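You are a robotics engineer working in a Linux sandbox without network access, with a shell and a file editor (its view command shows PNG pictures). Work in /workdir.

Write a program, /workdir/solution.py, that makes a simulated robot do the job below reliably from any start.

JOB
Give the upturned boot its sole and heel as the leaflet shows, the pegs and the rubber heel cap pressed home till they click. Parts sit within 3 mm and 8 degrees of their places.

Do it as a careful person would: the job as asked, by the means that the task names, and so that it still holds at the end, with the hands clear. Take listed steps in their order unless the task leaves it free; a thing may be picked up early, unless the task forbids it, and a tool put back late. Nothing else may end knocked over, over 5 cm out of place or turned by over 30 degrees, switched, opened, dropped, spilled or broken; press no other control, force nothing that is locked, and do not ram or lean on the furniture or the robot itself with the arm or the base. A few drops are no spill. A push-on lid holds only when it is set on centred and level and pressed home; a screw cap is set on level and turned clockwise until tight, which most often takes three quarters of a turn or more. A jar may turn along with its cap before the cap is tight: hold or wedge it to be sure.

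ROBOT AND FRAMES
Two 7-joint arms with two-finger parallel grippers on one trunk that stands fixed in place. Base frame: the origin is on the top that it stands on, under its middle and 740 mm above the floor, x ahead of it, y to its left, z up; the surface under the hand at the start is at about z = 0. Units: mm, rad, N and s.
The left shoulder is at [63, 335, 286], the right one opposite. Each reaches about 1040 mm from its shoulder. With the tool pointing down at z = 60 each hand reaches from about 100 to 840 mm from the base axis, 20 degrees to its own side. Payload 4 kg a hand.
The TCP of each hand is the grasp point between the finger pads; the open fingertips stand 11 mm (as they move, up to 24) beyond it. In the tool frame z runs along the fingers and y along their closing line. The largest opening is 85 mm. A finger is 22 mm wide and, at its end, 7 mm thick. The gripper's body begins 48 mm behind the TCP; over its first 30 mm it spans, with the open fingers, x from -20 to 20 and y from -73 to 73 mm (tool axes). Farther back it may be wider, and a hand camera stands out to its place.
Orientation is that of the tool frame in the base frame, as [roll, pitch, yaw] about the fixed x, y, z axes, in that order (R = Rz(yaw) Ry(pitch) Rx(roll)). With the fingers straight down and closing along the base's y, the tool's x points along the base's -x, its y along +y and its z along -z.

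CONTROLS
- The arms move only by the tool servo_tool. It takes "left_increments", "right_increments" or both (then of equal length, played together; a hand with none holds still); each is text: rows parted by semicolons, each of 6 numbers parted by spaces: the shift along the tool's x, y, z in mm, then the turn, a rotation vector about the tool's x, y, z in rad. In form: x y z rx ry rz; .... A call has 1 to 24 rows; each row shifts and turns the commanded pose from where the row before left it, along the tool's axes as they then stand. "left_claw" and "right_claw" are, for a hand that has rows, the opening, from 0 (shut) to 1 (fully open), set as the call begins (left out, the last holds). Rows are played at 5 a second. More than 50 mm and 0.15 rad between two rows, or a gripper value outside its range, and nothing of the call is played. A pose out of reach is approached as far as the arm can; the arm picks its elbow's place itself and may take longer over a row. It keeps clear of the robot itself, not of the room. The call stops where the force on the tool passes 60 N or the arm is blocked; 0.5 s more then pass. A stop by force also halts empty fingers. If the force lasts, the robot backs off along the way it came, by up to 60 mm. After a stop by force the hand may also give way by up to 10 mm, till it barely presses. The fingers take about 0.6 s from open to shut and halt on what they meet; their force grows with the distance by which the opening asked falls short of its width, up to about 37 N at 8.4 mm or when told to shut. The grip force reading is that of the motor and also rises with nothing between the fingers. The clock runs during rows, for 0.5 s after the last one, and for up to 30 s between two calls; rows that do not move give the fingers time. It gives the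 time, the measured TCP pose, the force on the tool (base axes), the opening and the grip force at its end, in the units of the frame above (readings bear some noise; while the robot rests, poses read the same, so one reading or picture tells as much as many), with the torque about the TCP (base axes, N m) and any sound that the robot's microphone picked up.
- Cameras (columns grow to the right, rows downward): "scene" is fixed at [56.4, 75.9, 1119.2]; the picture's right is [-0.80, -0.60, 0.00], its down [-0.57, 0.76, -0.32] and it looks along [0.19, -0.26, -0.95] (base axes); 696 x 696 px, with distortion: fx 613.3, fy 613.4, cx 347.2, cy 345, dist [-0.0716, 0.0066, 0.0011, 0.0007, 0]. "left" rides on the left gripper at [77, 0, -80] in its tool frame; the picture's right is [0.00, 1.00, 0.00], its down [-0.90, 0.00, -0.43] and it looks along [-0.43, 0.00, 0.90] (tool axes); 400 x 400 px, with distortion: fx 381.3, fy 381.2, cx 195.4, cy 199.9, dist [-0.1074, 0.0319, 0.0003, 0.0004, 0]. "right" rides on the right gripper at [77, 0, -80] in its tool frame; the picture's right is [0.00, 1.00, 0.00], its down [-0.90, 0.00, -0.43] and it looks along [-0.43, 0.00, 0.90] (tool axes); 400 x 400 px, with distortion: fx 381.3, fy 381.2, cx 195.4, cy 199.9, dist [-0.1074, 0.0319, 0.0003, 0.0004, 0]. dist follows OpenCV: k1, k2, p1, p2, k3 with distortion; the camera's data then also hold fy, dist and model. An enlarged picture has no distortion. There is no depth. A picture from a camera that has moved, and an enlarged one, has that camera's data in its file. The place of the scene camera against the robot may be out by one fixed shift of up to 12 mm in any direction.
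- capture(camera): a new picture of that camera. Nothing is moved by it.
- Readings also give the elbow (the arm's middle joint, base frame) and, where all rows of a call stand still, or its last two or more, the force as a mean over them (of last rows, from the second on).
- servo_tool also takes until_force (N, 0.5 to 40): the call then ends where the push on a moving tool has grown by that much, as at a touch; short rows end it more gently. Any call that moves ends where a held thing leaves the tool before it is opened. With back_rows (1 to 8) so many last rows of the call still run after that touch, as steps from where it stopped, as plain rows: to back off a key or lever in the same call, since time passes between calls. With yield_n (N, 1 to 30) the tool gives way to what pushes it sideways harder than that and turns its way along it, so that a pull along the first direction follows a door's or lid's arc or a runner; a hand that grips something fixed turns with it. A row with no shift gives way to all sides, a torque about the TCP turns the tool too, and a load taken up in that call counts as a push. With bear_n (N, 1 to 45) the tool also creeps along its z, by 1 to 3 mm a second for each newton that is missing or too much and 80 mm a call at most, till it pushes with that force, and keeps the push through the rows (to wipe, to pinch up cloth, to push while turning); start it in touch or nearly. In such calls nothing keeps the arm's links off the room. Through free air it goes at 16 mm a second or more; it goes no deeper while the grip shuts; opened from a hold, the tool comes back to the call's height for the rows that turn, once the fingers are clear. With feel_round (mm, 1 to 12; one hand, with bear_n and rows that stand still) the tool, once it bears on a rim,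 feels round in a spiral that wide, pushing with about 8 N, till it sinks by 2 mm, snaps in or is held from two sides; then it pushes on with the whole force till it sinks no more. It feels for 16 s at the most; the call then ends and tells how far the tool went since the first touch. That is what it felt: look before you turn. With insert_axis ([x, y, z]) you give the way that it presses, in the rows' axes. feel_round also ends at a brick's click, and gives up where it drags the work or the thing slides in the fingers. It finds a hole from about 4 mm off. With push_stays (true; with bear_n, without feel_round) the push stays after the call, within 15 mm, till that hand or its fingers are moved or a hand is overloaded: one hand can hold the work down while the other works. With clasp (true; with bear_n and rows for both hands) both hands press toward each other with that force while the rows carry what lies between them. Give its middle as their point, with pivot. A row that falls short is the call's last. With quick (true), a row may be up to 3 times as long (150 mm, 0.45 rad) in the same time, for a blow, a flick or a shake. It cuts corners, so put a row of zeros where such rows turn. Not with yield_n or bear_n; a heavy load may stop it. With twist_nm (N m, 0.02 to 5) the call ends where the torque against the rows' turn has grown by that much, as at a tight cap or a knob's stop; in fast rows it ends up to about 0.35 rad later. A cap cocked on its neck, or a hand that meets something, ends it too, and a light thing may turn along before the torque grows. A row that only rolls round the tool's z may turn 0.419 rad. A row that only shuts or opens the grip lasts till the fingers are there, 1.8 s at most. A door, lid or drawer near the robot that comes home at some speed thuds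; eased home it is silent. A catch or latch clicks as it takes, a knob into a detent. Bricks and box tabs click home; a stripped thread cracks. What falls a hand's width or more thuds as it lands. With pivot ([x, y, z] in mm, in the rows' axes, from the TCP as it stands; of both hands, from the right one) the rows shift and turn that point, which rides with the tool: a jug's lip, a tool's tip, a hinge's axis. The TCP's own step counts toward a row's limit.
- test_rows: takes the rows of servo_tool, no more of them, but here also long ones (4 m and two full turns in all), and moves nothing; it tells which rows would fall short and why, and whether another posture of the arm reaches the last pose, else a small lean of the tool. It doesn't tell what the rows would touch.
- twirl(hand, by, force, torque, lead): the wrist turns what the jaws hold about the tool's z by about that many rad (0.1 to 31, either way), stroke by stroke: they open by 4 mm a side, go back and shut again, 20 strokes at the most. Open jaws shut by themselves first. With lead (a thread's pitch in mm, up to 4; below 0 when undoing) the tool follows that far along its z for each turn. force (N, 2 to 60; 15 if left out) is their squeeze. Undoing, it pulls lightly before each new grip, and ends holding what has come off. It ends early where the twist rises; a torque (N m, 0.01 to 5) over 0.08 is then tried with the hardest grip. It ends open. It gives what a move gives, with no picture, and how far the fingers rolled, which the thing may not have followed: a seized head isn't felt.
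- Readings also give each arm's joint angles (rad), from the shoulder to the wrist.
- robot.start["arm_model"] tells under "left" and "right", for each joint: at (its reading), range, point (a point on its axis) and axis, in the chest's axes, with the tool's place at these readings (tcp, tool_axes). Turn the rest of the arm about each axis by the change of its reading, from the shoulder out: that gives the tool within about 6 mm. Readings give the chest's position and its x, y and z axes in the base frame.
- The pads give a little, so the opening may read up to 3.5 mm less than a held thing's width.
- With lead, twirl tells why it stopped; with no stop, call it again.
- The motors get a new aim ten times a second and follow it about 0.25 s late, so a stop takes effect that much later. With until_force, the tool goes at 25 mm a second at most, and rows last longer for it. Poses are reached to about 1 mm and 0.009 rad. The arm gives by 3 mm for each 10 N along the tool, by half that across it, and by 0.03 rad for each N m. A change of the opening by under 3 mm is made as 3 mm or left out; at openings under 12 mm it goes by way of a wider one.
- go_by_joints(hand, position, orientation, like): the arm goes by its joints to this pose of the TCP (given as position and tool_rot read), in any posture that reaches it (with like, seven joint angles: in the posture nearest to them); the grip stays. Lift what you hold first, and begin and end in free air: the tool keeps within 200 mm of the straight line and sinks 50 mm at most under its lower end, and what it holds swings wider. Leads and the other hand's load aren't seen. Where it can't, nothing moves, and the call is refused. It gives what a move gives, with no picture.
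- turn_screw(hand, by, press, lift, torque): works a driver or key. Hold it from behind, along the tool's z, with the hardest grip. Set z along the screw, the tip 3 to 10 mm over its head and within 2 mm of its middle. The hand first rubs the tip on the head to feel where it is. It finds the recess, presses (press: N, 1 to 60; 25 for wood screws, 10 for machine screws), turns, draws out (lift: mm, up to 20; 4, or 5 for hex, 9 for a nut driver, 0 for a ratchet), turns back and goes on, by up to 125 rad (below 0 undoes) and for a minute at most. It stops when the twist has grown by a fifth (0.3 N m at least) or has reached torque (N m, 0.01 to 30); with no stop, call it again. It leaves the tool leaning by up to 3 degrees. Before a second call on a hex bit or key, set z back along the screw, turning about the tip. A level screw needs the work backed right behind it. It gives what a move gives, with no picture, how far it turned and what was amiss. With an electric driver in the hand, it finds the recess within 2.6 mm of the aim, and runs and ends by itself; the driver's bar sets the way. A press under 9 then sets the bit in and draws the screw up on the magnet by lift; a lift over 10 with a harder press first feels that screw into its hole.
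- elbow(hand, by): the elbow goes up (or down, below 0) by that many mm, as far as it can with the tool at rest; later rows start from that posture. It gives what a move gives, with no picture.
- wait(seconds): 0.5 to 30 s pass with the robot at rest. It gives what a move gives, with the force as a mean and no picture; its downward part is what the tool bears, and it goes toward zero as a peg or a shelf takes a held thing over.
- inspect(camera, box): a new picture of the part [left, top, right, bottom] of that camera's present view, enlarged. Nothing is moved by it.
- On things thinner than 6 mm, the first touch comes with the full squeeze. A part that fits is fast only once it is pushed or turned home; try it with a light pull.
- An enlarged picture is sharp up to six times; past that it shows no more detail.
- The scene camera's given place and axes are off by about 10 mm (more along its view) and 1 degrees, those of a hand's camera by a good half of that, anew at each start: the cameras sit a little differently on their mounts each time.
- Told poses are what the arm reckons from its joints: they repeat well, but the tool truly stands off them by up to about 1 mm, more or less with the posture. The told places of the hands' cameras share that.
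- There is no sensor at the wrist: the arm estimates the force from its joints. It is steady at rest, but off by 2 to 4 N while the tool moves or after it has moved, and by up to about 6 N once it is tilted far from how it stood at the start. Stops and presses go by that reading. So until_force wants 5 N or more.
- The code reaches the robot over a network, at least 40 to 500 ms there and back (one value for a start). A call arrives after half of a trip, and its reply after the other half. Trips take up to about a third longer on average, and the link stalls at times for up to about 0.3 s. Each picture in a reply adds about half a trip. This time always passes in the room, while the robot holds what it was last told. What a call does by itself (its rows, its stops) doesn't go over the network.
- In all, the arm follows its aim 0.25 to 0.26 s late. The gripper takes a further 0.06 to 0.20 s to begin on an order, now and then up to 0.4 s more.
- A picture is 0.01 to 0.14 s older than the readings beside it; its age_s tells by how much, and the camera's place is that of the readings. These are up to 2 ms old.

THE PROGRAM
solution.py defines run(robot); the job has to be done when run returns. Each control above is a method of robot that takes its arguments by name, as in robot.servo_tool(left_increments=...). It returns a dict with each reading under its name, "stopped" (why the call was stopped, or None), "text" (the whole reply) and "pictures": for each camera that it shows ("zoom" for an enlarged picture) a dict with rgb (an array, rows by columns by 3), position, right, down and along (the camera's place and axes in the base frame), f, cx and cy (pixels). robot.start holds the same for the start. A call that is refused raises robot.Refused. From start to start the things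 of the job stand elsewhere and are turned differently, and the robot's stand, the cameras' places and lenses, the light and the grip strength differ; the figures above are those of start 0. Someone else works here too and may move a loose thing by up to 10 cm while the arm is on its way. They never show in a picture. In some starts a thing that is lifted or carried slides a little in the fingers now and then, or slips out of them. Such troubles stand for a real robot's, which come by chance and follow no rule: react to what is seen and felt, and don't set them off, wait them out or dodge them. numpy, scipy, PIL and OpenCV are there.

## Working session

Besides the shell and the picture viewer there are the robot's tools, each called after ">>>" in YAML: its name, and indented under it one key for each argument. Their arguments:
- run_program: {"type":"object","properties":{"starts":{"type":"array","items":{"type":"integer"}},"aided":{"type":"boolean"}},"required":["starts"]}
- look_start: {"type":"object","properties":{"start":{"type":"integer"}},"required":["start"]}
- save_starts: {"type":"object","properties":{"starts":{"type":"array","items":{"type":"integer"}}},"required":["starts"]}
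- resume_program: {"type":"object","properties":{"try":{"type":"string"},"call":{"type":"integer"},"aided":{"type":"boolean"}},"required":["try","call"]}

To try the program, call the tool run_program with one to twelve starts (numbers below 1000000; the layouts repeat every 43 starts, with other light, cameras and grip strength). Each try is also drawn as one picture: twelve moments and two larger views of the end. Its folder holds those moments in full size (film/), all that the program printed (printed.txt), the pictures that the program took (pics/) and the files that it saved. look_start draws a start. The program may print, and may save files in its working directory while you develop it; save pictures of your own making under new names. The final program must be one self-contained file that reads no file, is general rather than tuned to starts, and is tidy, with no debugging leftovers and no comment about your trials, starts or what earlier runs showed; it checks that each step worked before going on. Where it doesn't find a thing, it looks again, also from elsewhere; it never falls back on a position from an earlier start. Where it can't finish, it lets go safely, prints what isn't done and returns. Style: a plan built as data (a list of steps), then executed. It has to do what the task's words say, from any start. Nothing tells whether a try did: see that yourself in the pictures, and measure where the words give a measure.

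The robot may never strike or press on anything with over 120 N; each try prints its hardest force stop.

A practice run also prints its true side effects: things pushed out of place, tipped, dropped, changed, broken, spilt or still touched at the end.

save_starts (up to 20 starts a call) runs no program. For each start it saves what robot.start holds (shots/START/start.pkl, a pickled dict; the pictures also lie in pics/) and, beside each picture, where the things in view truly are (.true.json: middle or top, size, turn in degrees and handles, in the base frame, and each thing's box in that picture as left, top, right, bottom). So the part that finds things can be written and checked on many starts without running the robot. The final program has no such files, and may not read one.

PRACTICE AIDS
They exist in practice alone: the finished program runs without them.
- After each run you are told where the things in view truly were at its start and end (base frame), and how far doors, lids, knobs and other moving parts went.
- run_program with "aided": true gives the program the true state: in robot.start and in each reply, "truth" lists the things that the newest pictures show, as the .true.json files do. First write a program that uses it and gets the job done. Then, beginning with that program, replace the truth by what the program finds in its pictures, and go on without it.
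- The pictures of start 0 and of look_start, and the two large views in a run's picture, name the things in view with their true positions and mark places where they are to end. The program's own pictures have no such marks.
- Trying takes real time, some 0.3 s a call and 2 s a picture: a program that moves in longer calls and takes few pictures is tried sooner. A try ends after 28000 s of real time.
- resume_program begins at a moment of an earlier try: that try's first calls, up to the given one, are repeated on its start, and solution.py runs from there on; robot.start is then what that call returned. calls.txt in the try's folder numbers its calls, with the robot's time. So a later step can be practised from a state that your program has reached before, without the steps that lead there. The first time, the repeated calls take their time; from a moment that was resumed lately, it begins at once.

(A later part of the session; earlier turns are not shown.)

```bash
cd /workdir && cat dev/p1_*.py dev/p2_*.py dev/p3_*.py
```

```text
"""Gives the upturned boot its pegs, shank, filler, soles, heel lifts and heel cap.

The hands' cameras find each part by its colour and outline and measure its pose by its edges. Each part is measured
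where it lies, again in the fingers, and once more on the boot. Lengths are in mm, poses are 4 x 4 matrices.
"""
from collections import namedtuple
from itertools import product

import cv2
import numpy as np
from scipy.interpolate import CubicSpline
from scipy.linalg import block_diag
from scipy.ndimage import gaussian_filter1d
from scipy.optimize import least_squares
from scipy.spatial.transform import Rotation


# ---------------------------------------------------------------------------------------------------------- geometry

UP = np.array([0.0, 0.0, 1.0])
DEGREE = np.pi / 180


def first(choice):
    return choice[0]


def length(vectors):
    return np.linalg.norm(vectors, axis=-1)


def unit(vectors):
    return np.asarray(vectors, float) / np.maximum(length(vectors), 1e-9)[..., None]


def turn(vector):
    """The rotation matrix of a rotation vector."""
    return cv2.Rodrigues(np.asarray(vector, float))[0]


def pose(rotation=np.eye(3), position=(0, 0, 0)):
    matrix = np.eye(4)
    matrix[:3, :3], matrix[:3, 3] = rotation, position
    return matrix


def move(x=0.0, y=0.0, z=0.0, roll=0.0, pitch=0.0, yaw=0.0):
    return pose(turn([0, 0, yaw]) @ turn([0, pitch, 0]) @ turn([roll, 0, 0]), (x, y, z))


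def nudge(step):
    """The pose of a shift and a rotation vector."""
    return pose(turn(step[3:]), step[:3])


def inverse(frame):
    return pose(frame[:3, :3].T, -frame[:3, :3].T @ frame[:3, 3])


def apply(frame, points):
    return np.asarray(points, float) @ frame[:3, :3].T + frame[:3, 3]


def gap(start, end):
    """The shift and the rotation vector that lead from one pose to another, in the axes of the first."""
    between = inverse(start) @ end
    return np.r_[between[:3, 3], Rotation.from_matrix(between[:3, :3]).as_rotvec()]


def raised(frame, height):
    return move(z=height) @ frame


def backed(tool, distance):
    return tool @ move(z=-distance)


def heading(frame):
    return np.arctan2(frame[1, 0], frame[0, 0])


def roll_pitch_yaw(frame):
    rest = turn(-heading(frame) * UP) @ frame[:3, :3]
    return np.array([np.arctan2(-rest[1, 2], rest[1, 1]), np.arctan2(-rest[2, 0], rest[0, 0]), heading(frame)])


def downward(yaw=0.0, pitch=0.0):
    """A tool that points down with its camera's side toward yaw; a positive pitch swings the fingers to that side."""
    return move(yaw=yaw, roll=np.pi) @ move(pitch=pitch)


def box_distance(points, low, high):
    """Signed distance of points from a box."""
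    beyond = np.maximum(np.subtract(low, points), np.subtract(points, high))
    return length(np.maximum(beyond, 0)) + np.minimum(beyond.max(-1), 0)


def rod_distance(points, start, end):
    """Distance of points from a straight piece of line."""
    axis, offset = np.subtract(end, start), points - np.asarray(start, float)
    return length(offset - np.clip(offset @ axis / (axis @ axis), 0, 1)[..., None] * axis)


# ------------------------------------------------------------------------------------------------------------ shapes
# The boot's frame has its origin in the rear peg hole, x toward the toe and z up. Soles, lifts and the cap have theirs
# under their rear hole, the other parts under their middle.

INSOLE = [(-12.4, 0), (-11, -9.2), (-5.4, -16.1), (5, -20.6), (20, -23.7), (40, -25.7), (58, -26.9), (76, -28.5),
          (94, -29.8), (112, -30.1), (130.1, -28.5), (146.4, -24.3), (158.6, -18.2), (167, -10.7), (171, -0.1),
          (170.6, 10.2), (165.5, 19.4), (155.9, 25.4), (141.9, 29.8), (126, 31.5), (110, 31.4), (93.9, 29.5),
          (77.9, 26.9), (66, 25.1), (56, 24.5), (40, 24.6), (20, 23.5), (5, 20.7), (-5.4, 16.1), (-11, 9.2)]
HOLES = [(22, -12), (22, 12), (0, 0)]
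BREAST = 36.0           # where the flat front of the heel lies
SEAT_HEIGHT = 142.6     # of the boot's heel seat above the table
RAMP = np.arctan2(9.42, 54.7)
PEG_LENGTH, PEG_RADIUS, PEG_CHAMFER, PEG_DEPTH = 34.5, 3.0, 1.2, 8.0
PEG_TOP = PEG_LENGTH - PEG_DEPTH

# A colour as log(red / green), log(blue / green) and log(green), each less that of the table, and their tolerances.
Colour = namedtuple("Colour", "red blue light hue_spread light_spread shiny", defaults=(0.06, 0.35, False))


def arch(x):
    """Height of the insole along the boot."""
    return np.interp(x, [39.3, 94, 141, 241], [0, 9.42, 9.42, -4.2])


def resample(loop, spacing):
    """Evenly spaced points along a closed polygon."""
    loop = np.vstack([loop, loop[:1]])
    run = np.r_[0, np.cumsum(length(np.diff(loop, axis=0)))]
    spots = np.linspace(0, run[-1], int(run[-1] / spacing), endpoint=False)
    return np.c_[np.interp(spots, run, loop[:, 0]), np.interp(spots, run, loop[:, 1])]


def sole_outline(margin):
    knots = np.array(INSOLE + INSOLE[:1])
    run = np.r_[0, np.cumsum(length(np.diff(knots, axis=0)))]
    curve, spots = CubicSpline(run, knots, bc_type="periodic"), np.arange(0, run[-1], 0.5)
    return curve(spots) + margin * unit(curve(spots, 1))[:, ::-1] * [1, -1]


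def heel_outline(margin):
    outline = sole_outline(margin)
    return outline[outline[:, 0] <= BREAST + 0.25]


def rounded_box(x, y, size_x, size_y, radius):
    angles = (np.arange(64) + 0.5) * np.pi / 32
    ring = np.c_[np.cos(angles), np.sin(angles)]
    return (x, y) + np.sign(ring) * (size_x / 2 - radius, size_y / 2 - radius) + radius * ring


def peg_holes(radius):
    return [rounded_box(x, y, 2 * radius, 2 * radius, radius) for x, y in HOLES]


class Plate:
    """A flat or arched part, given by the outlines in its upper face (all anticlockwise)."""

    shading = 0.6       # how much the log of the brightness varies over it

    def __init__(self, outline, thickness, colour, holes=(), pockets=(), arched=False, top=None):
        self.outline, self.holes, self.thickness, self.colour = outline, holes, thickness, colour
        self.top = thickness if top is None else top
        self.arched = arched
        self.size = np.ptp(outline[:, 0])
        self.middle = self.on_top((outline.min(0) + outline.max(0))[None] / 2)[0]
        loops = [(outline, 1, 1.2 + self.size / 80)] + [(loop, -1, 1.3) for loop in holes]
        edges = []
        for loop, side, spacing in loops + [(loop, -1, 4.0) for loop in pockets]:
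            fine = self.on_top(resample(loop, spacing / 4))
            tangents = unit(np.roll(fine, -1, axis=0) - np.roll(fine, 1, axis=0))
            edges.append(np.c_[fine, tangents, side * np.cross(tangents, UP), np.full(len(fine), side > 0)][::4])
        edges = np.vstack(edges)
        self.points, self.tangents, self.outward = edges[:, :3], edges[:, 3:6], edges[:, 6:9]
        self.walls = edges[:, 9] * thickness
        self.inner = (self.points - 2.0 * self.outward)[self.walls > 0]

    def on_top(self, places):
        return np.c_[places, self.top + self.arched * arch(places[:, 0])]

    def reshaped(self, along, across):
        """The part with its length and its width scaled; -1 across turns it over."""
        sign, centre = int(np.sign(across)), self.middle[:2] * [1, 0]
        outline, *holes = [(loop[::sign] - centre) * [along, across] + centre for loop in [self.outline, *self.holes]]
        return Plate(outline, self.thickness, self.colour, holes, arched=sign * self.arched)

    def edges(self, eye):
        """Points on the edges seen from the eye, their tangents, outward directions and the walls under them."""
        return self.points, self.tangents, self.outward, self.walls


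class Peg:
    """A chamfered dowel along z."""

    colour, arched, holes, shading = Colour(0.42, -0.2, -0.05, 0.12, 0.5), False, (), 3.0
    size = top = PEG_LENGTH
    middle = PEG_LENGTH / 2 * UP
    inner = np.outer(np.arange(2, PEG_LENGTH - 1), UP)

    def edges(self, eye):
        """The silhouette from the eye: two straight sides and the two rounded ends."""
        view = unit(self.middle - eye)
        side = unit(np.cross(view, UP))
        along = np.cross(side, view)
        heights = np.outer(np.linspace(2, PEG_LENGTH - 2, 26), UP)
        points = [heights + PEG_RADIUS * side, heights - PEG_RADIUS * side]
        outward = [np.tile(side, (26, 1)), np.tile(-side, (26, 1))]
        angles = np.linspace(25, 155, 9) * DEGREE
        for end, sign in ((0, -1), (PEG_LENGTH, 1)):
            normals = np.outer(np.cos(angles), side) + sign * np.outer(np.sin(angles), along)
            spokes = unit(normals * [1, 1, 0])
            face = end * UP + (PEG_RADIUS - PEG_CHAMFER) * spokes
            shoulder = (end - sign * PEG_CHAMFER) * UP + PEG_RADIUS * spokes
            points.append(np.where(np.sum((face - shoulder) * normals, axis=1, keepdims=True) > 0, face, shoulder))
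            outward.append(normals)
        points, outward = np.vstack(points), np.vstack(outward)
        tangents = np.cross(view, outward)
        tangents[:52] = UP
        return points, tangents, outward, np.zeros(len(points))


BOOT = Plate(sole_outline(0), 7.0, Colour(0.33, -0.175, 0.27), peg_holes(3.25), arched=True, top=0,
             pockets=[rounded_box(66.5, 0, 52, 14, 3.2), rounded_box(118, 3.5, 44, 42, 8.2)])
PEG_BLOCK = Plate(rounded_box(0, 0, 140, 40, 0.5), 16.0, Colour(0.125, 0.155, 0.03, 0.05))
PEG = Peg()
LYING = move(-PEG_LENGTH / 2, 0, PEG_RADIUS, pitch=np.pi / 2)       # a peg's pose when it lies on the origin
# How a loose peg looks from above, lying and standing, with its pose in that outline's frame.
PEG_OUTLINES = [(Plate(rounded_box(0, 0, PEG_LENGTH, 6, 1), PEG_RADIUS, PEG.colour), LYING),
                (Plate(rounded_box(0, 0, 7, 7, 3.5), 25.0, PEG.colour), move())]
SHANK = Plate(rounded_box(0, 0, 50, 12, 3.1), 1.5, Colour(0.17, 0.12, 0.45, 0.035, 0.4, shiny=True))
CORK = Plate(rounded_box(0, 0, 42, 40, 8.3), 4.0, Colour(0.48, -0.33, 0.03, 0.08))
MIDSOLE = Plate(sole_outline(1.5), 4.0, Colour(0.48, -0.32, 0.1, 0.07), peg_holes(3.5), arched=True)
OUTSOLE = Plate(sole_outline(1.5), 4.5, Colour(0.25, 0.115, -0.68), peg_holes(3.5), arched=True)
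BROWN_LIFT = Plate(heel_outline(0.5), 4.4, Colour(0.55, -0.085, -0.5, 0.08), peg_holes(3.55))
CREAM_LIFT = Plate(heel_outline(-0.33), 4.4, Colour(0.26, -0.085, 0.46), peg_holes(3.55))
RED_LIFT = Plate(heel_outline(-1.1), 4.4, Colour(0.92, 0.01, -0.66, 0.14), peg_holes(3.55))
CAP = Plate(heel_outline(-1.63), 6.6, Colour(0.245, 0.115, -0.65))


# ------------------------------------------------------------------------------------------------------------ vision

# A measured pose, its covariance (shift and turn about the shape's middle), the share of the shape's edges that were
# found, and how far they lie off in the last picture.
Fit = namedtuple("Fit", "pose doubt support misfit")
Hint = namedtuple("Hint", "score pose")


def fingertip(width):
    """How far the fingertips stand beyond the TCP at an opening."""
    return np.sqrt(57.15 ** 2 - (width / 2 - 5.3) ** 2) - 32.5


def camera_pose(data):
    axes = np.c_[data["right"], data["down"], data["along"]]
    return pose(Rotation.from_matrix(axes).as_matrix(), data["position"])


def shades(rgb):
    """log(red / green), log(blue / green) and log(green) of colours."""
    logs = np.log(np.maximum(rgb, 0) + 4)
    return np.stack([logs[..., 0] - logs[..., 1], logs[..., 2] - logs[..., 1], logs[..., 1]], axis=-1)


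class Lens:
    """What is learned about one camera: the error of its mount and the hue in which it shows the table."""

    def __init__(self):
        self.error = np.eye(4)
        self.hues = np.empty((0, 2))
        self.table_hue = np.array([-0.2, -0.1])

    def learn_hue(self, picture):
        hues = picture.shades[::6, ::6, :2].reshape(-1, 2)
        self.hues = np.vstack([self.hues, hues[(hues[:, 0] < -0.06) & (hues[:, 1] < 0.04)]])
        if len(self.hues) > 400:
            greenness = -self.hues.sum(1)
            self.table_hue = np.median(self.hues[greenness >= np.percentile(greenness, 70)], axis=0)
            for _ in range(4):
                self.table_hue = self.hues[length(self.hues - self.table_hue) < 0.06].mean(0)


class Picture:
    """One picture with its camera's geometry. tool and width place the fingers; balls stand for arms in the view."""

    def __init__(self, data, lens, tool=None, width=None, balls=np.empty((0, 4))):
        self.lens, self.tool, self.width = lens, tool, width
        self.told = camera_pose(data)
        self.focal = np.array([data["f"], data.get("fy", data["f"])])
        self.centre = np.array([data["cx"], data["cy"]]) - 0.5
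        self.distortion = np.array(data.get("dist", np.zeros(5)))
        self.rgb = cv2.GaussianBlur(np.float32(data["rgb"]), (0, 0), 0.6)
        self.shades = shades(cv2.GaussianBlur(self.rgb, (0, 0), 0.8))
        grid = np.stack(np.meshgrid(*[np.linspace(0, len(self.rgb) - 1, 80)] * 2), axis=-1)
        rays, offsets = self.rays(grid), balls[:, :3] - self.camera[:3, 3]
        hidden = self.behind_fingers(self.camera[:3, 3] + 300 * rays)
        hidden |= np.any(rays @ offsets.T > np.sqrt(np.maximum(length(offsets) ** 2 - balls[:, 3] ** 2, 0)), axis=1)
        self.clear = cv2.resize(np.float32(~hidden).reshape(80, 80), self.rgb.shape[1::-1])

    @property
    def camera(self):
        return self.told @ self.lens.error

    def project(self, points):
        """Pixels of points; those far off the view come out as -1."""
        local = apply(inverse(self.camera), points)
        depth = np.maximum(local[..., 2], 1e-3)
        x, y = local[..., 0] / depth, local[..., 1] / depth
        (k1, k2, p1, p2, _), r = self.distortion, x * x + y * y
        gain = 1 + k1 * r + k2 * r * r
        flat = np.stack([x * gain + 2 * p1 * x * y + p2 * (r + 2 * x * x),
                         y * gain + 2 * p2 * x * y + p1 * (r + 2 * y * y)], axis=-1)
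        return np.where((r < 1.2)[..., None], flat * self.focal + self.centre, -1).astype(np.float32)

    def behind_fingers(self, points):
        hidden = np.zeros(points.shape[:-1], bool)
        if self.tool is not None:
            eye = apply(inverse(self.tool), self.camera[:3, 3])
            rays = apply(inverse(self.tool), points) - eye + 1e-6
            half, tip = self.width / 2, fingertip(self.width)
            for side, (deep, low) in product((1, -1), ((9, tip + 0.7), (16, tip - 5), (30, tip - 32))):
                corners = np.array([[-12, side * (half - 0.3), -60], [12, side * (half + deep), low]]) - eye
                first, second = corners[0] / rays, corners[1] / rays
                enter, leave = np.minimum(first, second).max(-1), np.maximum(first, second).min(-1)
                hidden |= (enter < leave) & (enter < 1)
        return hidden

    def sample(self, image, points):
        """The values of an image of this picture at a grid of points, and which of the points are in the frame."""
        pixels = self.project(points)
        inside = np.all((pixels >= 0) & (pixels <= np.array(image.shape[1::-1]) - 1), axis=-1)
        values = cv2.remap(image, pixels.reshape(len(points), -1, 2), None, cv2.INTER_LINEAR)
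        return values.reshape(points.shape[:-1] + image.shape[2:]), inside

    def table(self):
        """Which pixels show the table."""
        return (length(self.shades[..., :2] - self.lens.table_hue) < 0.06) & (self.clear > 0.9)

    def likeness(self, colour):
        """How well each pixel matches a colour, from 0 to 1. A shiny one also counts by standing out from its ground."""
        misfit = hue_misfit = (length(self.shades[..., :2] - self.lens.table_hue - colour[:2]) / colour.hue_spread) ** 2
        table = self.table()
        if table.mean() > 0.04:
            light = self.shades[..., 2] - np.median(self.shades[..., 2][table])
            misfit = hue_misfit + ((light - colour.light) / colour.light_spread) ** 2
        glare = (self.rgb.min(-1) > 225) & (colour.light > 0.35)
        match = np.maximum(1 / (1 + (misfit / 2) ** 2), 0.8 * glare)
        if colour.shiny:
            change = self.shades - shades(np.float32(cv2.medianBlur(np.uint8(self.rgb), 61)))
            contrast = (length(change[..., :2]) / 0.05) ** 2 + (np.maximum(change[..., 2], 0) / 0.1) ** 2
            match = (match + np.maximum(1 / (1 + (hue_misfit / 3.3) ** 2), glare) * contrast / (1 + contrast)) / 2
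        return np.float32(match * self.clear)

    def rays(self, pixels):
        matrix = np.array([[self.focal[0], 0, self.centre[0]], [0, self.focal[1], self.centre[1]], [0, 0, 1]])
        flat = cv2.undistortPoints(np.float64(pixels).reshape(-1, 1, 2), matrix, self.distortion).reshape(-1, 2)
        return unit(np.c_[flat, np.ones(len(flat))]) @ self.camera[:3, :3].T

    def ground(self, mask, height=0.0):
        """Where the rays of the marked pixels meet a level plane; those that run nearly level are left out."""
        rays, eye = self.rays(np.argwhere(mask)[:, ::-1]) if mask.any() else np.empty((0, 3)), self.camera[:3, 3]
        rays = rays[rays[:, 2] < -0.3]
        return eye + rays * ((height - eye[2]) / rays[:, 2:])

    def trace(self, shape, frame, reach, keep):
        """Looks across each edge of a posed shape for where the shape's own colour ends.

        Gives the edge points and their directions across the view, how far out the edge was found, how far out the
        foot of its wall would show, how distinct it is, and the size of a pixel.
        """
        eye = apply(inverse(frame), self.camera[:3, 3])
        points, tangents, outward, walls = shape.edges(eye)
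        across = unit(np.cross(tangents, points - eye))
        across *= np.sign(np.sum(across * outward, axis=1))[:, None]
        foot = np.maximum(-walls * across[:, 2], 0)
        pixel = length(shape.middle - eye) / self.focal[0]
        step = max(pixel / 2, reach / 16)
        offsets = np.arange(-reach - 7 * step, reach + foot.max() + 7 * step, step)
        lines = points[:, None] + offsets[:, None] * across[:, None]
        strips = lines[:, :, None] + np.linspace(-1, 1, 5)[:, None] * max(pixel, 0.6) * tangents[:, None, None]
        colours, inside = self.sample(self.rgb, apply(frame, strips))
        profile = colours.mean(2)

        def in_view(spots):
            return ~self.behind_fingers(apply(frame, spots)) & keep(spots)

        own, shown = self.sample(self.rgb, apply(frame, shape.inner)[:, None])
        shown = shown[:, 0] & in_view(shape.inner)
        seen = inside.all((1, 2)) & in_view(points) & in_view(points + (0.4 + pixel) * across) & (shown.sum() > 3)
        if not seen.any():
            return np.empty((0, 10))
        change = np.log(profile + 10) - np.log(np.median(own[shown, 0], axis=0) + 10)
        light = change.mean(-1, keepdims=True)
        change = (change - light) / 0.11 + light / shape.shading
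        rise = length(gaussian_filter1d(change, 2.0, axis=1, order=1, mode="nearest"))
        rise = rise / np.hypot(1, rise / 0.25) / (1 + np.sum(np.roll(change, 5, axis=1) ** 2, axis=-1))
        astray = offsets - np.clip(offsets, 0, foot[:, None])
        peak = (rise * np.exp(-(astray / (reach + step)) ** 2))[:, 5:-7].argmax(1) + 5
        rows = np.arange(len(points))
        distinct = np.clip(rise[rows, peak] / 0.04, 0, 1)
        slope = length(gaussian_filter1d(profile, 2.0, axis=1, order=1, mode="nearest"))
        for _ in range(4):
            peak = peak - 1 + slope[rows[:, None], peak[:, None] + [-1, 0, 1]].argmax(1)
        before, top, after = slope[rows[:, None], peak[:, None] + [-1, 0, 1]].T
        found = offsets[peak] + step * np.clip((after - before) / np.maximum(4 * top - 2 * (before + after), 1e-6), -1, 1)
        return np.c_[points, across, found, foot, distinct, np.full(len(points), pixel)][seen]


def everywhere(points):
    return np.ones(points.shape[:-1], bool)


def doubt(x, y, z, roll, pitch, yaw):
    return np.diag(np.square([x, y, z, roll, pitch, yaw]))


def doubt_at(frame, spread):
    """A covariance of shift and turn as it shows in another frame of the same rigid body."""
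    rotation, position = frame[:3, :3].T, frame[:3, 3]
    change = np.block([[rotation, rotation @ np.cross(position, np.eye(3))], [np.zeros((3, 3)), rotation]])
    return change @ spread @ change.T


def fit(shape, pictures, guess, guess_doubt, reach=4.0, keep=everywhere):
    """The pose near a guess that lays a shape's edges on those in some pictures. keep picks the points that can show.

    The last picture counts as exact. The others may be shifted against it by what an arm errs, and the shape may show
    a little fatter or thinner than it is. The support is that of the picture which agrees least.
    """
    about, frame, earlier = move(*shape.middle), guess, pictures[:-1]
    slack = [0.12] + [0.4 if picture.lens is pictures[-1].lens else 1.5 for picture in earlier for _ in range(3)]
    prior = block_diag(np.linalg.inv(guess_doubt), np.diag(1 / np.square(slack)))
    step = np.zeros(len(prior))
    for round_ in range(9):
        span = max(reach * 0.68 ** round_, max(slack) + 0.4)
        traces = [picture.trace(shape, frame, span, keep) for picture in pictures]
        if min(map(len, traces)) < 6:
            return Fit(guess, guess_doubt, 0.0, np.inf)
        edges, source = np.vstack(traces), np.repeat(np.arange(len(traces)), [len(trace) for trace in traces])
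        points, across, (found, foot, distinct, pixel) = edges[:, :3], edges[:, 3:6], edges[:, 6:].T
        slopes = np.column_stack([across, np.cross(points - shape.middle, across), np.ones(len(edges))]
                                 + [across * (source == index)[:, None] for index in range(len(earlier))])
        noise = 0.08 + 0.25 * pixel
        trust = np.minimum(1, 30 / np.bincount(source)[source]) * distinct / noise ** 2
        drift = np.r_[gap(guess @ about, frame @ about), np.zeros(len(slack))]
        step[:6] = 0
        for scale in span * np.array([0.8, 0.5, 0.3, 0.3]):
            miss = found - slopes @ step
            miss -= np.clip(miss, 0, foot) if round_ < 2 else foot * (miss > foot / 2)
            weights = trust / (1 + (miss / np.maximum(scale, 1.5 * noise)) ** 2) ** 2
            firmness = slopes.T @ (weights[:, None] * slopes) + prior
            step += np.linalg.solve(firmness, slopes.T @ (weights * miss) - prior @ (drift + step))
        frame = frame @ about @ nudge(step[:6]) @ inverse(about)
    agrees = (np.abs(miss) < 3 * noise) & (distinct > 0.5)
    return Fit(frame, np.linalg.inv(firmness)[:6, :6], np.min(np.bincount(source, agrees) / np.bincount(source)),
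               np.minimum(np.abs(miss), 0.4)[source == len(earlier)].mean())


def relief(picture, frame, half_length, half_width):
    """How uneven the brightness is across a strip round the origin of a frame."""
    across = np.linspace(-1, 1, 60)
    strip = [[(x, y * half_width, 0) for x in np.linspace(-half_length, half_length, 30)] for y in across]
    profile = picture.sample(picture.shades, apply(frame, strip))[0][..., 2].mean(1)
    return np.std(profile - np.polyval(np.polyfit(across, profile, 2), across))


def open_hole(picture, frame):
    """Whether a picture shows an empty peg hole at the origin of a frame."""
    circle = np.array([(np.cos(angle), np.sin(angle), 0) for angle in np.arange(12) * np.pi / 6])
    inside, around = np.median(picture.sample(picture.shades, apply(frame, [1.2 * circle, 7 * circle]))[0][..., 2], axis=1)
    return inside < around - 0.8


def spot(shape, picture, height, near=None, radius=0.0, count=3):
    """The best places for a level shape whose top is at a height, by colour: anywhere in the picture, or near a point."""
    cell = max(0.8, shape.size / 100)
    margin = shape.size / 2 + 12
    likeness = picture.likeness(shape.colour)
    if near is None:
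        extent = picture.ground(cv2.blur(likeness, (3, 3)) > 0.4, height)[:, :2]
        if len(extent) < 8:
            return []
        low, high = np.maximum(extent.min(0), -700) - margin, np.minimum(extent.max(0), 850) + margin
    else:
        low, high = near[:2] - radius - margin, near[:2] + radius + margin
    if np.any(high - low < 2 * margin):
        return []
    x, y = np.meshgrid(np.arange(low[0], high[0] + cell, cell), np.arange(low[1], high[1] + cell, cell))
    plane = np.stack([x, y, np.full_like(x, height)], axis=-1)
    view, inside = picture.sample(likeness, plane)
    view *= inside
    half = int(margin / cell)
    best, best_yaw = -1.0, 0.0
    for yaw in np.arange(0, 360, 6) * DEGREE:
        score = cv2.matchTemplate(view, stencil(shape, yaw, cell, half), cv2.TM_CCORR)
        best, best_yaw = np.maximum(score, best), np.where(score > best, yaw, best_yaw)
    hints = []
    for _ in range(count):
        _, score, _, (column, row) = cv2.minMaxLoc(best)
        place = move(*plane[row + half, column + half], yaw=best_yaw[row, column]) @ move(*-shape.middle)
        hints.append(Hint(score, place))
        cv2.circle(best, (column, row), int(0.5 * shape.size / cell), -1, -1)
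    return [hint for hint in hints if hint.score > 0.15]


def stencil(shape, yaw, cell, half):
    """Weights that add up the likeness inside a turned shape and take off that around it and in its holes."""
    def filled(loops):
        mask = np.zeros((2 * half + 1, 2 * half + 1), np.uint8)
        for loop in loops:
            corners = (loop - shape.middle[:2]) @ turn(yaw * UP)[:2, :2].T / cell + half
            cv2.fillPoly(mask, [np.int32(np.round(corners * 16))], 1, shift=4)
        return mask > 0

    body, holes = filled([shape.outline]), filled(shape.holes)
    outside = cv2.distanceTransform(np.uint8(~body), cv2.DIST_L2, 3) * cell
    ring, body = (outside > 2) & (outside < 9), body & ~holes
    return np.float32(body / body.sum() - 1.6 * ring / ring.sum() - 0.12 * holes / max(holes.sum(), 1))
```

```bash
cd /workdir && cat dev/p4_*.py dev/p5_*.py
```

```text
# -------------------------------------------------------------------------------------------------------------- room

CLUTTER = 42.0          # nothing loose on the table stands higher
LEAFLET_WIDTH, LEAFLET_DEPTH, LEAFLET_HEIGHT = 420.0, 193.0, 265.0
PAPER = Colour(0.23, 0.08, 0.7, 0.09, 0.3)


class Room:
    """The obstacles: the robot's own stand, the boot, the leaflet, and walls wherever no table top has been seen."""

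    def __init__(self, shoulders):
        self.shoulders = shoulders
        self.boot = self.leaflet = self.walls = None
        self.pegs = []
        self.table = np.array([shoulder[:2] + offset for shoulder in shoulders for offset in ([90, 90], [0, 110])] * 9)
        self.paper_edge = np.empty((0, 2))
        self.space = None

    def note(self, picture):
        """Takes in where a picture shows bare table, and where white paper borders on it."""
        table = np.uint8(picture.table())
        if table.mean() > 0.04:
            sparse = np.zeros(table.shape, bool)
            sparse[::5, ::5] = True
            bare = cv2.erode(table, np.ones((5, 5))) > 0
            border = (cv2.dilate(np.uint8(bare), np.ones((15, 15))) > 0) & (picture.likeness(PAPER) > 0.5)
            self.table = np.vstack([self.table, picture.ground(bare & sparse)[:, :2]])
            self.paper_edge = np.vstack([self.paper_edge, picture.ground(border)[:, :2]])
        cells = np.uint8(np.histogram2d(*self.table.T, [np.arange(-900, 901, 10)] * 2)[0] > 0)
        self.space = 10 * cv2.distanceTransform(cv2.morphologyEx(cells, cv2.MORPH_CLOSE, np.ones((3, 3))), cv2.DIST_L2, 3)
        if self.boot is not None:
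            ahead = heading(self.boot) + np.pi / 2
            angles = ahead + np.arange(-20, 115, 5) * DEGREE
            normals = np.c_[np.cos(angles), np.sin(angles)]
            self.leaflet = self.find_leaflet(ahead) or self.leaflet
            offsets = np.sort(self.table @ normals.T, axis=0)[-8]
            if self.leaflet is not None:
                frame, right, left = self.leaflet
                back = apply(frame, (LEAFLET_DEPTH - 20, (right + left) / 2, 0))
                offsets = np.maximum(offsets, normals @ back[:2])
            self.walls = normals, offsets

    def find_leaflet(self, ahead):
        """The frame of the leaflet's lower edge, which is the first long white edge behind the boot, and its ends."""
        lines = []
        for yaw in ahead + np.arange(-25, 26) * DEGREE:
            frame = move(*self.boot[:2, 3], yaw=yaw)
            depth, side = ((self.paper_edge - frame[:2, 3]) @ frame[:2, :2]).T
            cells = np.histogram2d(depth, side, [np.arange(100, 480, 4), np.arange(-700, 500, 10)])[0] > 0
            runs = (cells[1:] | cells[:-1]).sum(1)
            lines += [(104 + 4 * index, run, frame) for index, run in enumerate(runs) if run >= 13]
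        if not lines:
            return None
        nearest = min(line[0] for line in lines)
        depth, _, frame = max((line for line in lines if line[0] < nearest + 110), key=lambda line: line[1])
        frame = frame @ move(x=depth)
        depth, side = ((self.paper_edge - frame[:2, 3]) @ frame[:2, :2]).T
        first, middle, last = np.percentile(side[np.abs(depth) < 5], [3, 50, 97])
        depth, side = ((self.table - frame[:2, 3]) @ frame[:2, :2]).T
        beside = side[(depth > 25) & (depth < 70)]
        right = max(beside[beside < middle].max(initial=-np.inf), min(last - LEAFLET_WIDTH, first) - 10)
        left = min(beside[beside > middle].min(initial=np.inf), max(first + LEAFLET_WIDTH, last) + 10)
        return frame, right, left

    def free_space(self, points):
        """How far the bare table reaches round the places under some points."""
        cells = np.clip((points[..., :2] + 900) // 10, 0, len(self.space) - 1).astype(int)
        return self.space[cells[..., 0], cells[..., 1]]

    def bears(self, points, overhang):
        """Whether a loose thing can lie where these points are: on the table, a board or, with some overhang, the boot."""
        middle, lowest = points.mean(0), points[:, 2].min()
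        if lowest < CLUTTER:
            return self.body_distance(middle[None])[0] > -10
        over_boot = cv2.pointPolygonTest(np.float32(BOOT.outline), tuple(apply(inverse(self.boot), middle)[:2]), True)
        return over_boot > -overhang and lowest < SEAT_HEIGHT + PEG_TOP + 12

    def boot_distance(self, points):
        if self.boot is None:
            return points[:, 2] - 200
        local = apply(inverse(self.boot), points)
        distances = [box_distance(local, (-25, -55, -150), (144, 55, -131)),
                     box_distance(local, (-17, -32, -150), (80, 32, -1)),
                     box_distance(local, (60, -34, -45), (174, 35, 4))]
        distances += [rod_distance(local, (*hole, 0), (*hole, PEG_TOP - 2)) - PEG_RADIUS for hole in self.pegs]
        return np.min(distances, axis=0)

    def leaflet_distance(self, points):
        if self.leaflet is None:
            return points[:, 2] - LEAFLET_HEIGHT - 10
        frame, right, left = self.leaflet
        x, y, z = apply(inverse(frame), points).T
        face = (z * LEAFLET_DEPTH - x * LEAFLET_HEIGHT) / np.hypot(LEAFLET_DEPTH, LEAFLET_HEIGHT)
        return np.max([face, z - LEAFLET_HEIGHT, right - y, y - left], axis=0) - 10

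    def body_distance(self, points):
        """How far points are from the boot and from the robot's own stand."""
        distances = [rod_distance(points, (0, 0, 0), (0, 0, 70)) - 55,
                     box_distance(points, (-120, -42, 80), (62, 42, 135)),
                     rod_distance(points, (0, 0, 100), (-60, 0, 1100)) - 40]
        distances += [rod_distance(points, shoulder * [1, 1, 0], shoulder) - 76 for shoulder in self.shoulders]
        return np.min(distances + [self.boot_distance(points)] * (self.boot is not None), axis=0)

    def distance(self, points):
        """How far points are from the nearest obstacle."""
        distances = [self.body_distance(points), self.boot_distance(points), self.leaflet_distance(points)]
        if self.walls is not None:
            normals, offsets = self.walls
            distances.append((offsets - points[:, :2] @ normals.T).min(1))
        return np.min(distances, axis=0)


# -------------------------------------------------------------------------------------------------------------- arms

FULL_OPENING = 85.0
CRUISE = 270.0          # height of the TCP on longer ways
Stop = namedtuple("Stop", "tool angles")


class Trouble(Exception):
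    """Something did not go as meant; the step in hand has to start over."""


class Refusal(Trouble):
    """The robot did not move."""


class Linkage:
    """The joints of one arm."""

    def __init__(self, model, chest):
        self.zero, (self.low, self.high) = np.array(model["at"]), np.array(model["range"]).T
        self.points, self.axes = np.array(model["point"]) + chest, unit(model["axis"])
        self.tool = pose(Rotation.from_matrix(np.transpose(model["tool_axes"])).as_matrix(), model["tcp"] + chest)
        self.shoulder = np.r_[self.points[0, :2], self.points[1, 2]]

    def forward(self, angles):
        """The tool's pose, and a point on and the axis of each joint."""
        rotation, shift = np.eye(3), np.zeros(3)
        points, axes = np.empty((7, 3)), np.empty((7, 3))
        for i in range(7):
            points[i], axes[i] = rotation @ self.points[i] + shift, rotation @ self.axes[i]
            rotation = turn(axes[i] * (angles[i] - self.zero[i])) @ rotation
            shift = points[i] - rotation @ self.points[i]
        return pose(rotation, shift) @ self.tool, points, axes

    def solve(self, target):
        """Joint angles that reach a pose with the elbow up and some room left in every joint, or None."""
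        wrist = target[:3, 3] - 360 * target[:3, 2] - self.shoulder
        angles = np.array([np.sign(self.axes[0, 2]) * np.arctan2(wrist[1], wrist[0]), 0.6, 0, 1.7, 0, 0.84, 0])
        tool, _, axes = self.forward(angles)
        angles[6] = np.arctan2(np.cross(tool[:3, 0], target[:3, 0]) @ axes[6], tool[:3, 0] @ target[:3, 0])
        spare = np.array([0.1, 0.1, 0.1, 0.06, 0.1, 0.08, 0.2])
        low, high, pull = self.low + spare, self.high - spare, np.array([0, 0, 1e-3, 0, 3e-4, 0, 0])
        low[3] = 0.25
        for _ in range(40):
            angles = np.clip(angles, low, high)
            tool, points, axes = self.forward(angles)
            error = np.r_[(target[:3, 3] - tool[:3, 3]) / 300, cv2.Rodrigues(target[:3, :3] @ tool[:3, :3].T)[0][:, 0]]
            slopes = np.c_[np.cross(axes, tool[:3, 3] - points) / 300, axes].T
            stiffness, drive = slopes.T @ slopes + np.diag(pull + 2e-4), slopes.T @ error - pull * angles
            step = np.linalg.solve(stiffness, drive)
            free = ~((angles <= low) & (step < 0) | (angles >= high) & (step > 0))
            step[:] = 0
            step[free] = np.linalg.solve(stiffness[np.ix_(free, free)], drive[free])
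            if np.abs(step).max() < 1e-3:
                break
            angles = angles + step * min(1, 0.4 / np.abs(step).max())
        return np.clip(angles, low, high) if length(error) < 0.006 else None


def hand_balls(width):
    """Balls (x, y, z, radius) that fill a hand at an opening: the ends of its pads, its fingers, then its body."""
    half, tip = width / 2, fingertip(width)
    balls = [(x, side * (half + 4), tip - 4, 4) for x in (-7, 0, 7) for side in (1, -1)]
    for side in (1, -1):
        balls += [(x, side * (half + 7), tip - back, 7) for x in (-5, 5) for back in (13, 24)]
        balls += [(0, side * (half + 13), tip - 40, 17), (0, side * (32 + half / 2), -62, 21)]
    balls += [(0, 0, -72, 26), (0, 0, -112, 42), (0, 0, -160, 44), (0, 0, -210, 45), (0, 0, -260, 48)]
    balls += [(83, 0, -95, 24), (52, 0, -110, 20), (58, 25, -153, 27), (58, -25, -153, 27), (-42, 0, -97, 27)]
    return np.array(balls, float)


PAD_BALLS, FINGER_BALLS = 6, 18
NO_BALLS = np.empty((0, 4))


def placed(frame, balls):
    return np.c_[apply(frame, balls[:, :3]), balls[:, 3]]


class Arm:
    """One arm with its hand and camera."""

    def __init__(self, robot, name):
        self.robot, self.name, self.lens = robot, name, Lens()
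        self.linkage = Linkage(robot.start["arm_model"][name], np.array(robot.start["chest position"]))
        self.room = self.other = None
        self.read(robot.start)
        self.aim = self.tool
        self.clicked = False            # whether something was heard to snap in, and not to pop out again
        self.load = NO_BALLS            # balls that fill what the hand carries
        self.barred = []                # joint angles that the arm has failed to reach
        self.first_view = Picture(robot.start["pictures"][name], self.lens, self.tool, self.width)
        self.told_mount = inverse(self.tool) @ self.first_view.told

    def read(self, reply):
        def reading(key):
            return np.array(reply[f"{self.name}_{key}"])

        self.tool = pose(Rotation.from_euler("xyz", reading("tool_rot")).as_matrix(), reading("position"))
        self.angles, self.width, self.force = reading("joint angles"), float(reading("width")), reading("ft_force")

    @property
    def mount(self):
        return self.told_mount @ self.lens.error

    def balls(self, angles, width, tool=None, loaded=True):
        """Balls that fill the hand, its load and the arm."""
        reckoned, joints, _ = self.linkage.forward(angles)
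        links = np.vstack([np.linspace(joints[1], joints[3], 8)[3:], np.linspace(joints[3], joints[5], 7)[1:],
                           [(2 * joints[5] + joints[6]) / 3]])
        hand = placed(reckoned if tool is None else tool, np.vstack([hand_balls(width), self.load[:len(self.load) * loaded]]))
        return np.vstack([hand, np.c_[links, np.full(len(links), 56)]])

    def gaps(self, balls, floor=CLUTTER, alone=False):
        """The gaps between each ball and the room, a level floor and, unless alone, the other arm."""
        gaps = [self.room.distance(balls[:, :3]), balls[:, 2] - floor]
        if not alone:
            other = self.other.balls(self.other.angles, self.other.width)
            gaps.append((length(balls[:, None, :3] - other[:, :3]) - other[:, 3] - 20).min(1))
        return gaps - balls[:, 3]

    def solve(self, target):
        angles = self.linkage.solve(target)
        return None if angles is None or any(np.abs(angles - other).max() < 0.15 for other in self.barred) else angles

    def posture(self, target, margin=12):
        """Joint angles for a pose in free air, or None."""
        angles = self.solve(target)
        width = self.width if len(self.load) else FULL_OPENING
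        return angles if angles is not None and self.gaps(self.balls(angles, width)).min() > margin else None

    def way_clear(self, start, end, least):
        """Whether the arm keeps some gaps while its joints go straight from one posture to another."""
        postures = np.linspace(start, end, int(np.abs(end - start)[:6].sum() / 0.06 + abs(end - start)[6] / 0.2) + 3)
        way = np.array([self.linkage.forward(angles)[0][:3, 3] for angles in postures])
        if rod_distance(way, way[0], way[-1] + 1e-3).max() > 180 or way[:, 2].min() < min(way[[0, -1], 2]) - 40:
            return False
        return abs(end[0] - start[0]) < 1.7 and all(np.all(self.gaps(self.balls(angles, self.width)) > least)
                                                    for offset in (2, 0, 1, 3) for angles in postures[offset::4])

    def route(self, target):
        """Stops by which the arm gets to a target without touching anything, or None.

        Ways grow from both ends, first straight up and then at random, until two of them can be joined.
        """
        ends = Stop(self.aim, self.angles), Stop(target, self.solve(target))
        if ends[1].angles is None:
            return None
        least = np.minimum(np.minimum(*[self.gaps(self.balls(end.angles, self.width)) for end in ends]) - 3, 10)
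        if self.way_clear(self.angles, ends[1].angles, least):
            return ends[1:]
        trees, chance = [[[end]] for end in ends], np.random.default_rng(0)
        for trial in range(160):
            own, others = trees[trial % 2], trees[1 - trial % 2]
            way = own[chance.integers(len(own)) * (trial > 5)]
            if trial < 6:
                tool = raised(way[-1].tool, max(CRUISE + 80 * (trial // 2 - 1) - way[-1].tool[2, 3], 30))
            else:
                tool = way[-1].tool @ nudge(gap(way[-1].tool, others[0][0].tool) * chance.uniform(-0.1, 0.4))
                tool = move(*chance.normal(20 * UP, 60)) @ tool @ move(yaw=chance.normal(0, 0.5))
            stop = Stop(tool, self.solve(tool))
            if stop.angles is not None and self.way_clear(way[-1].angles, stop.angles, least):
                own.append(way + [stop])
                for other in sorted(others, key=lambda other: (len(other) > 1) * length(other[-1].angles - stop.angles))[:3]:
                    if self.way_clear(stop.angles, other[-1].angles, least):
                        return (own[-1] + other[::-1])[::1 - 2 * (trial % 2)][1:]
        return None

    def call(self, control, **arguments):
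        try:
            reply = getattr(self.robot, control)(**arguments)
        except self.robot.Refused as refusal:
            raise Refusal(f"the {self.name} arm refused a move: {refusal}") from None
        self.read(reply)
        heard = str(reply.get("heard"))
        self.clicked = "snap" in heard or self.clicked and "pop" not in heard
        return reply

    def travel(self, target):
        """Goes to a pose round the obstacles: by the joints or, where that is refused, in short straight moves."""
        route = self.route(target)
        if route is None:
            raise Trouble(f"the {self.name} arm has no free way")
        for tool, angles in route:
            try:
                reply = self.call("go_by_joints", hand=self.name, position=tool[:3, 3].tolist(),
                                  orientation=roll_pitch_yaw(tool).tolist(), like=angles.tolist())
            except Refusal:
                self.barred.append(angles)
                postures = np.linspace(self.angles, angles, int(np.abs(angles - self.angles).max() / 0.3) + 2)
                for frame in [self.linkage.forward(posture)[0] for posture in postures[1:-1]] + [tool]:
                    self.glide(frame)
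                self.barred.pop()
                continue
            self.aim = self.tool if reply["stopped"] else tool
            if reply["stopped"]:
                raise Trouble(f"the {self.name} arm was stopped on its way: {reply['stopped']}")

    def line(self, target, step=15.0, rest=0, opening=None, **options):
        """Moves the tool straight to a pose, then rests for some rows. Gives the reply."""
        start, way = self.aim, gap(self.aim, target)
        count = int(np.ceil(max(min(length(way[:3]) / step, 24 - rest), length(way[3:]) / 0.1) - 1e-6))
        poses = [start @ nudge(way * i / count) for i in range(count)] + [target] * (1 + max(rest, count == 0))
        rows = [" ".join(f"{value:.5f}" for value in gap(*pair)) for pair in zip(poses, poses[1:])]
        options[f"{self.name}_increments"] = ";".join(rows)
        if opening is not None:
            options[f"{self.name}_claw"] = min(opening / FULL_OPENING, 1.0)
        reply = self.call("servo_tool", **options)
        self.aim = self.tool if reply["stopped"] else target
        if "now lies on" in str(reply["stopped"]) and count:
            self.aim = start @ nudge(way * (gap(start, self.tool)[:3] @ way[:3]) / (way[:3] @ way[:3]))
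        return reply

    def glide(self, target, step=15.0, **options):
        """A straight move that must meet nothing. Where it ends off its target, the rest is made up once."""
        for tolerance in (2, 5):
            reply = self.line(target, step, **options)
            if reply["stopped"]:
                raise Trouble(f"the {self.name} hand was stopped on its way: {reply['stopped']}")
            if length(gap(self.tool, target)[:3]) < tolerance:
                return
            self.aim = self.tool
        self.barred.append(self.angles)
        raise Trouble(f"the {self.name} hand did not get where it was sent")

    def open(self, width):
        return self.line(self.aim, opening=width, rest=4)

    def look(self, points=None):
        """A picture by the hand's camera: the whole view, or enlarged round some points."""
        balls = self.other.balls(self.other.angles, self.other.width)
        if points is not None:
            edge, local = len(self.first_view.rgb), apply(inverse(self.tool @ self.mount), points)
            pixels = np.clip(local[:, :2] / np.maximum(local[:, 2:], 1) * self.first_view.focal + self.first_view.centre, 0, edge)
            side = int(max(np.ptp(pixels, axis=0).max() + 16, edge / 6))
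            if side < 0.85 * edge:
                corner = np.clip((pixels.min(0) + pixels.max(0) - side) / 2, 0, edge - side).astype(int)
                reply = self.robot.inspect(camera=self.name, box=np.r_[corner, corner + side].tolist())
                return Picture(reply["pictures"]["zoom"], self.lens, self.tool, self.width, balls)
        reply = self.robot.capture(camera=self.name)
        return Picture(reply["pictures"][self.name], self.lens, self.tool, self.width, balls)

    def viewpoint(self, point, distance, yaw, pitch):
        """The tool's pose from which the camera looks at a point."""
        rotation = downward(yaw, pitch)[:3, :3]
        return pose(rotation, point - rotation @ apply(self.mount, distance * UP))

    def sees(self, tool, point):
        eye = (tool @ self.mount)[:3, 3]
        return self.room.distance(np.linspace(point, eye, 20)[3:]).min() > -5

    def view(self, point, distance, pitches=(20, 0, 40, -20, 55)):
        """Takes the camera to the handiest place from which it has a point in view. Tells whether there is one."""
        choices = []
        for (rank, pitch), yaw in product(enumerate(pitches), heading(self.aim) + np.arange(12) * np.pi / 6):
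            tool = self.viewpoint(point, distance, yaw, pitch * DEGREE)
            angles = self.posture(tool) if self.sees(tool, point) else None
            if angles is not None:
                choices.append((np.abs(angles - self.angles).max() + 0.3 * abs(angles[6]) + 1.5 * rank, tool))
        for _, tool in sorted(choices, key=first)[:6]:
            if self.route(tool):
                self.travel(tool)
                if self.width < FULL_OPENING - 5:
                    self.open(FULL_OPENING)
                return True
        return False


# --------------------------------------------------------------------------------------------------------- workbench

SURVEY = [("left", move(400, 130, 470) @ downward(0, 10 * DEGREE)),
          ("right", move(310, -280, 470) @ downward(0, 20 * DEGREE)),
          ("left", move(330, 230, 470) @ downward(-90 * DEGREE, 12 * DEGREE)),
          ("right", move(330, -120, 470) @ downward(0, 10 * DEGREE)),
          ("left", move(250, 100, 470) @ downward(40 * DEGREE, 20 * DEGREE)),
          ("right", move(300, -60, 470) @ downward(60 * DEGREE, 25 * DEGREE))]
# Yaw against the arm's own direction, pitch and distance of the views by which a camera is trued on the boot: three of
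# the far ones first, then the near ones, which are like those at work.
FAR_VIEWS = [(0, 25, 300), (0, -5, 220), (-75, 45, 240), (0, 50, 240), (75, 25, 220), (-40, 30, 240), (40, 0, 240)]
NEAR_VIEWS = [(-140, 0, 150), (-90, 25, 160), (-45, 0, 145), (0, 30, 160), (45, 0, 145), (90, 25, 160), (140, 0, 150)]
TABLE_GRID = np.array(list(product(np.arange(-240.0, 640, 80), np.arange(-680.0, 700, 80), [10.0])))
VIEW_DOUBT = doubt(0.3, 0.3, 0.3, 0.002, 0.002, 0.002)      # between two poses of an arm


class Bench:
    """The two arms and what they know of the table."""

    def __init__(self, robot):
        self.robot = robot
        self.left, self.right = Arm(robot, "left"), Arm(robot, "right")
        self.arms = {"left": self.left, "right": self.right}
        self.room = Room([self.left.linkage.shoulder, self.right.linkage.shoulder])
        for arm, other in ((self.left, self.right), (self.right, self.left)):
            arm.room, arm.other = self.room, other
        self.boots = {}         # the boot's pose as each arm measures it
        self.overviews = []
        self.unseen = TABLE_GRID
        self.searched = []      # where the part that is being looked for is not
        self.active = self.right

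    def take_in(self, picture):
        """Learns the boot's place and the room's bounds from a wide picture, and keeps it for finding parts."""
        picture.lens.learn_hue(picture)
        self.overviews.append(picture)
        if self.room.boot is None:
            for hint in spot(BOOT, picture, SEAT_HEIGHT + 5, count=1):
                found = fit(BOOT, [picture], hint.pose, doubt(10, 10, 10, 0.01, 0.01, 0.1), 6)
                if hint.score > 0.55 and found.support > 0.7:
                    self.room.boot = found.pose
        self.room.note(picture)
        clear, inside = picture.sample(cv2.erode(picture.clear, np.ones((25, 25)), borderValue=0), TABLE_GRID[:, None])
        rays = np.linspace(TABLE_GRID, picture.camera[:3, 3], 16)[1:]
        unhidden = self.room.body_distance(rays.reshape(-1, 3)).reshape(15, -1).min(0) > 0
        seen = TABLE_GRID[(clear[:, 0] > 0.9) & inside[:, 0] & unhidden]
        self.unseen = self.unseen[length(self.unseen[:, None] - seen).min(1, initial=99) > 1]
        return picture

    def explore(self, near):
        """Looks at the nearest stretch of table that has not been seen lately. Tells whether there was one."""
        places = self.unseen[self.room.distance(self.unseen) > -25]
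        if len(places):
            nearest = places[np.argmin(length(places - near))]
            self.unseen = self.unseen[length(self.unseen - nearest) > 90]
            arm = self.view(places[length(places - nearest) < 170].mean(0), 380) or self.view(nearest, 300)
            if arm:
                self.take_in(arm.look())
        return len(places) > 0

    def survey(self):
        """Looks over the table from high up. Tells whether the boot and the leaflet were found."""
        for arm in self.arms.values():
            arm.lens.learn_hue(arm.first_view)
        for index, (name, tool) in enumerate(SURVEY):
            arm = self.arms[name]
            if index < 3 or self.room.leaflet is None:
                if arm.route(tool) is None:
                    self.make_way(arm, tool[:3, 3])
                arm.travel(tool)
                self.take_in(arm.look())
        for arm in self.arms.values():
            self.room.note(arm.first_view)
        return self.room.leaflet is not None

    def make_way(self, arm, *places):
        """Parks the other arm well away from the places where an arm is going to work."""
        self.active, idle = arm, arm.other

        def distance(angles):
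            balls = idle.balls(angles, idle.width)
            rods = [(place * [1, 1, 0], place * [1, 1, 0] + 700 * UP) for place in places]
            rods += [(top, arm.linkage.shoulder + 400 * UP) for _, top in rods]
            return min(np.min(rod_distance(balls[:, :3], *rod) - balls[:, 3]) for rod in rods)

        choices = [(min(distance(idle.angles), 260), None)]
        for yaw, (reach, height, pitch) in product(np.arange(-120, 121, 15), ((270, 330, 0), (380, 660, 40))):
            tool = move(*idle.linkage.shoulder[:2], height, yaw=yaw * DEGREE) @ move(reach) @ downward(0, pitch * DEGREE)
            angles = idle.posture(tool, 25) if choices[0][0] < 240 else None
            if angles is not None:
                choices.append((min(distance(angles), 260) - 12 * np.abs(angles - idle.angles).max() - 10, tool))
        for _, tool in sorted(choices, key=lambda choice: -choice[0]):
            if tool is None:
                return
            if idle.route(tool):
                return idle.travel(tool)

    def view(self, point, distance, arms=None):
        """Brings a camera to look at a point. Gives its arm, or None."""
        def effort(arm):
            return abs(length(point[:2] - arm.linkage.shoulder[:2]) - 350) + 120 * (arm is not self.active)

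        for arm in sorted(arms or self.arms.values(), key=effort):
            self.make_way(arm, point)
            if arm.view(point, distance):
                return arm
        return None

    def true_camera(self, arm):
        """Measures the boot from several sides, which tells both its pose and how the camera sits on the hand."""
        boot, sightings = self.room.boot, []
        self.make_way(arm, boot[:3, 3], apply(boot, 2 * BOOT.middle))
        outward = np.arctan2(*(boot[:2, 3] - arm.linkage.shoulder[:2])[::-1])
        for view in FAR_VIEWS + NEAR_VIEWS:
            near, (yaw, pitch, distance) = view in NEAR_VIEWS, view
            middle = apply(boot, (40, 0, 0) if near else BOOT.middle)
            tool = arm.viewpoint(middle, distance, outward + yaw * DEGREE, pitch * DEGREE)
            if near != (len(sightings) >= 3) or arm.posture(tool) is None or arm.route(tool) is None:
                continue
            arm.travel(tool)
            picture = arm.look()
            hints = [] if near else spot(BOOT, picture, middle[2], middle, 30, count=1)
            guess, spread = hints[0].pose if hints else boot, 3 if near else 10
            found = fit(BOOT, [picture], guess, doubt(spread, spread, spread, 0.03, 0.03, 0.05), 4 if near else 6)
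            if found.support > 0.75:
                sightings.append((picture.told, inverse(picture.camera) @ found.pose, found.doubt + VIEW_DOUBT))
                boot, arm.lens.error = reconcile(sightings, boot)
                self.room.boot = boot
        self.boots[arm.name] = boot
        return len(sightings) >= 5


def reconcile(sightings, boot):
    """The pose of the level boot and the error of the camera's mount that agree best with sightings of the boot."""
    about = move(*BOOT.middle)

    def unpack(values):
        return move(*values[:3], yaw=values[3]), nudge(values[4:])

    def misfits(values):
        frame, error = unpack(values)
        parts = [np.linalg.solve(np.linalg.cholesky(spread), gap(told @ error @ seen @ about, frame @ about))
                 for told, seen, spread in sightings]
        return np.concatenate(parts + [values[4:] / np.repeat([6, 0.01], 3), [(values[2] - SEAT_HEIGHT) / 0.7]])

    start = np.r_[boot[:3, 3], heading(boot), np.zeros(6)]
    return unpack(least_squares(misfits, start, x_scale=[1, 1, 1, 0.01] + [1] * 3 + [0.01] * 3).x)
```

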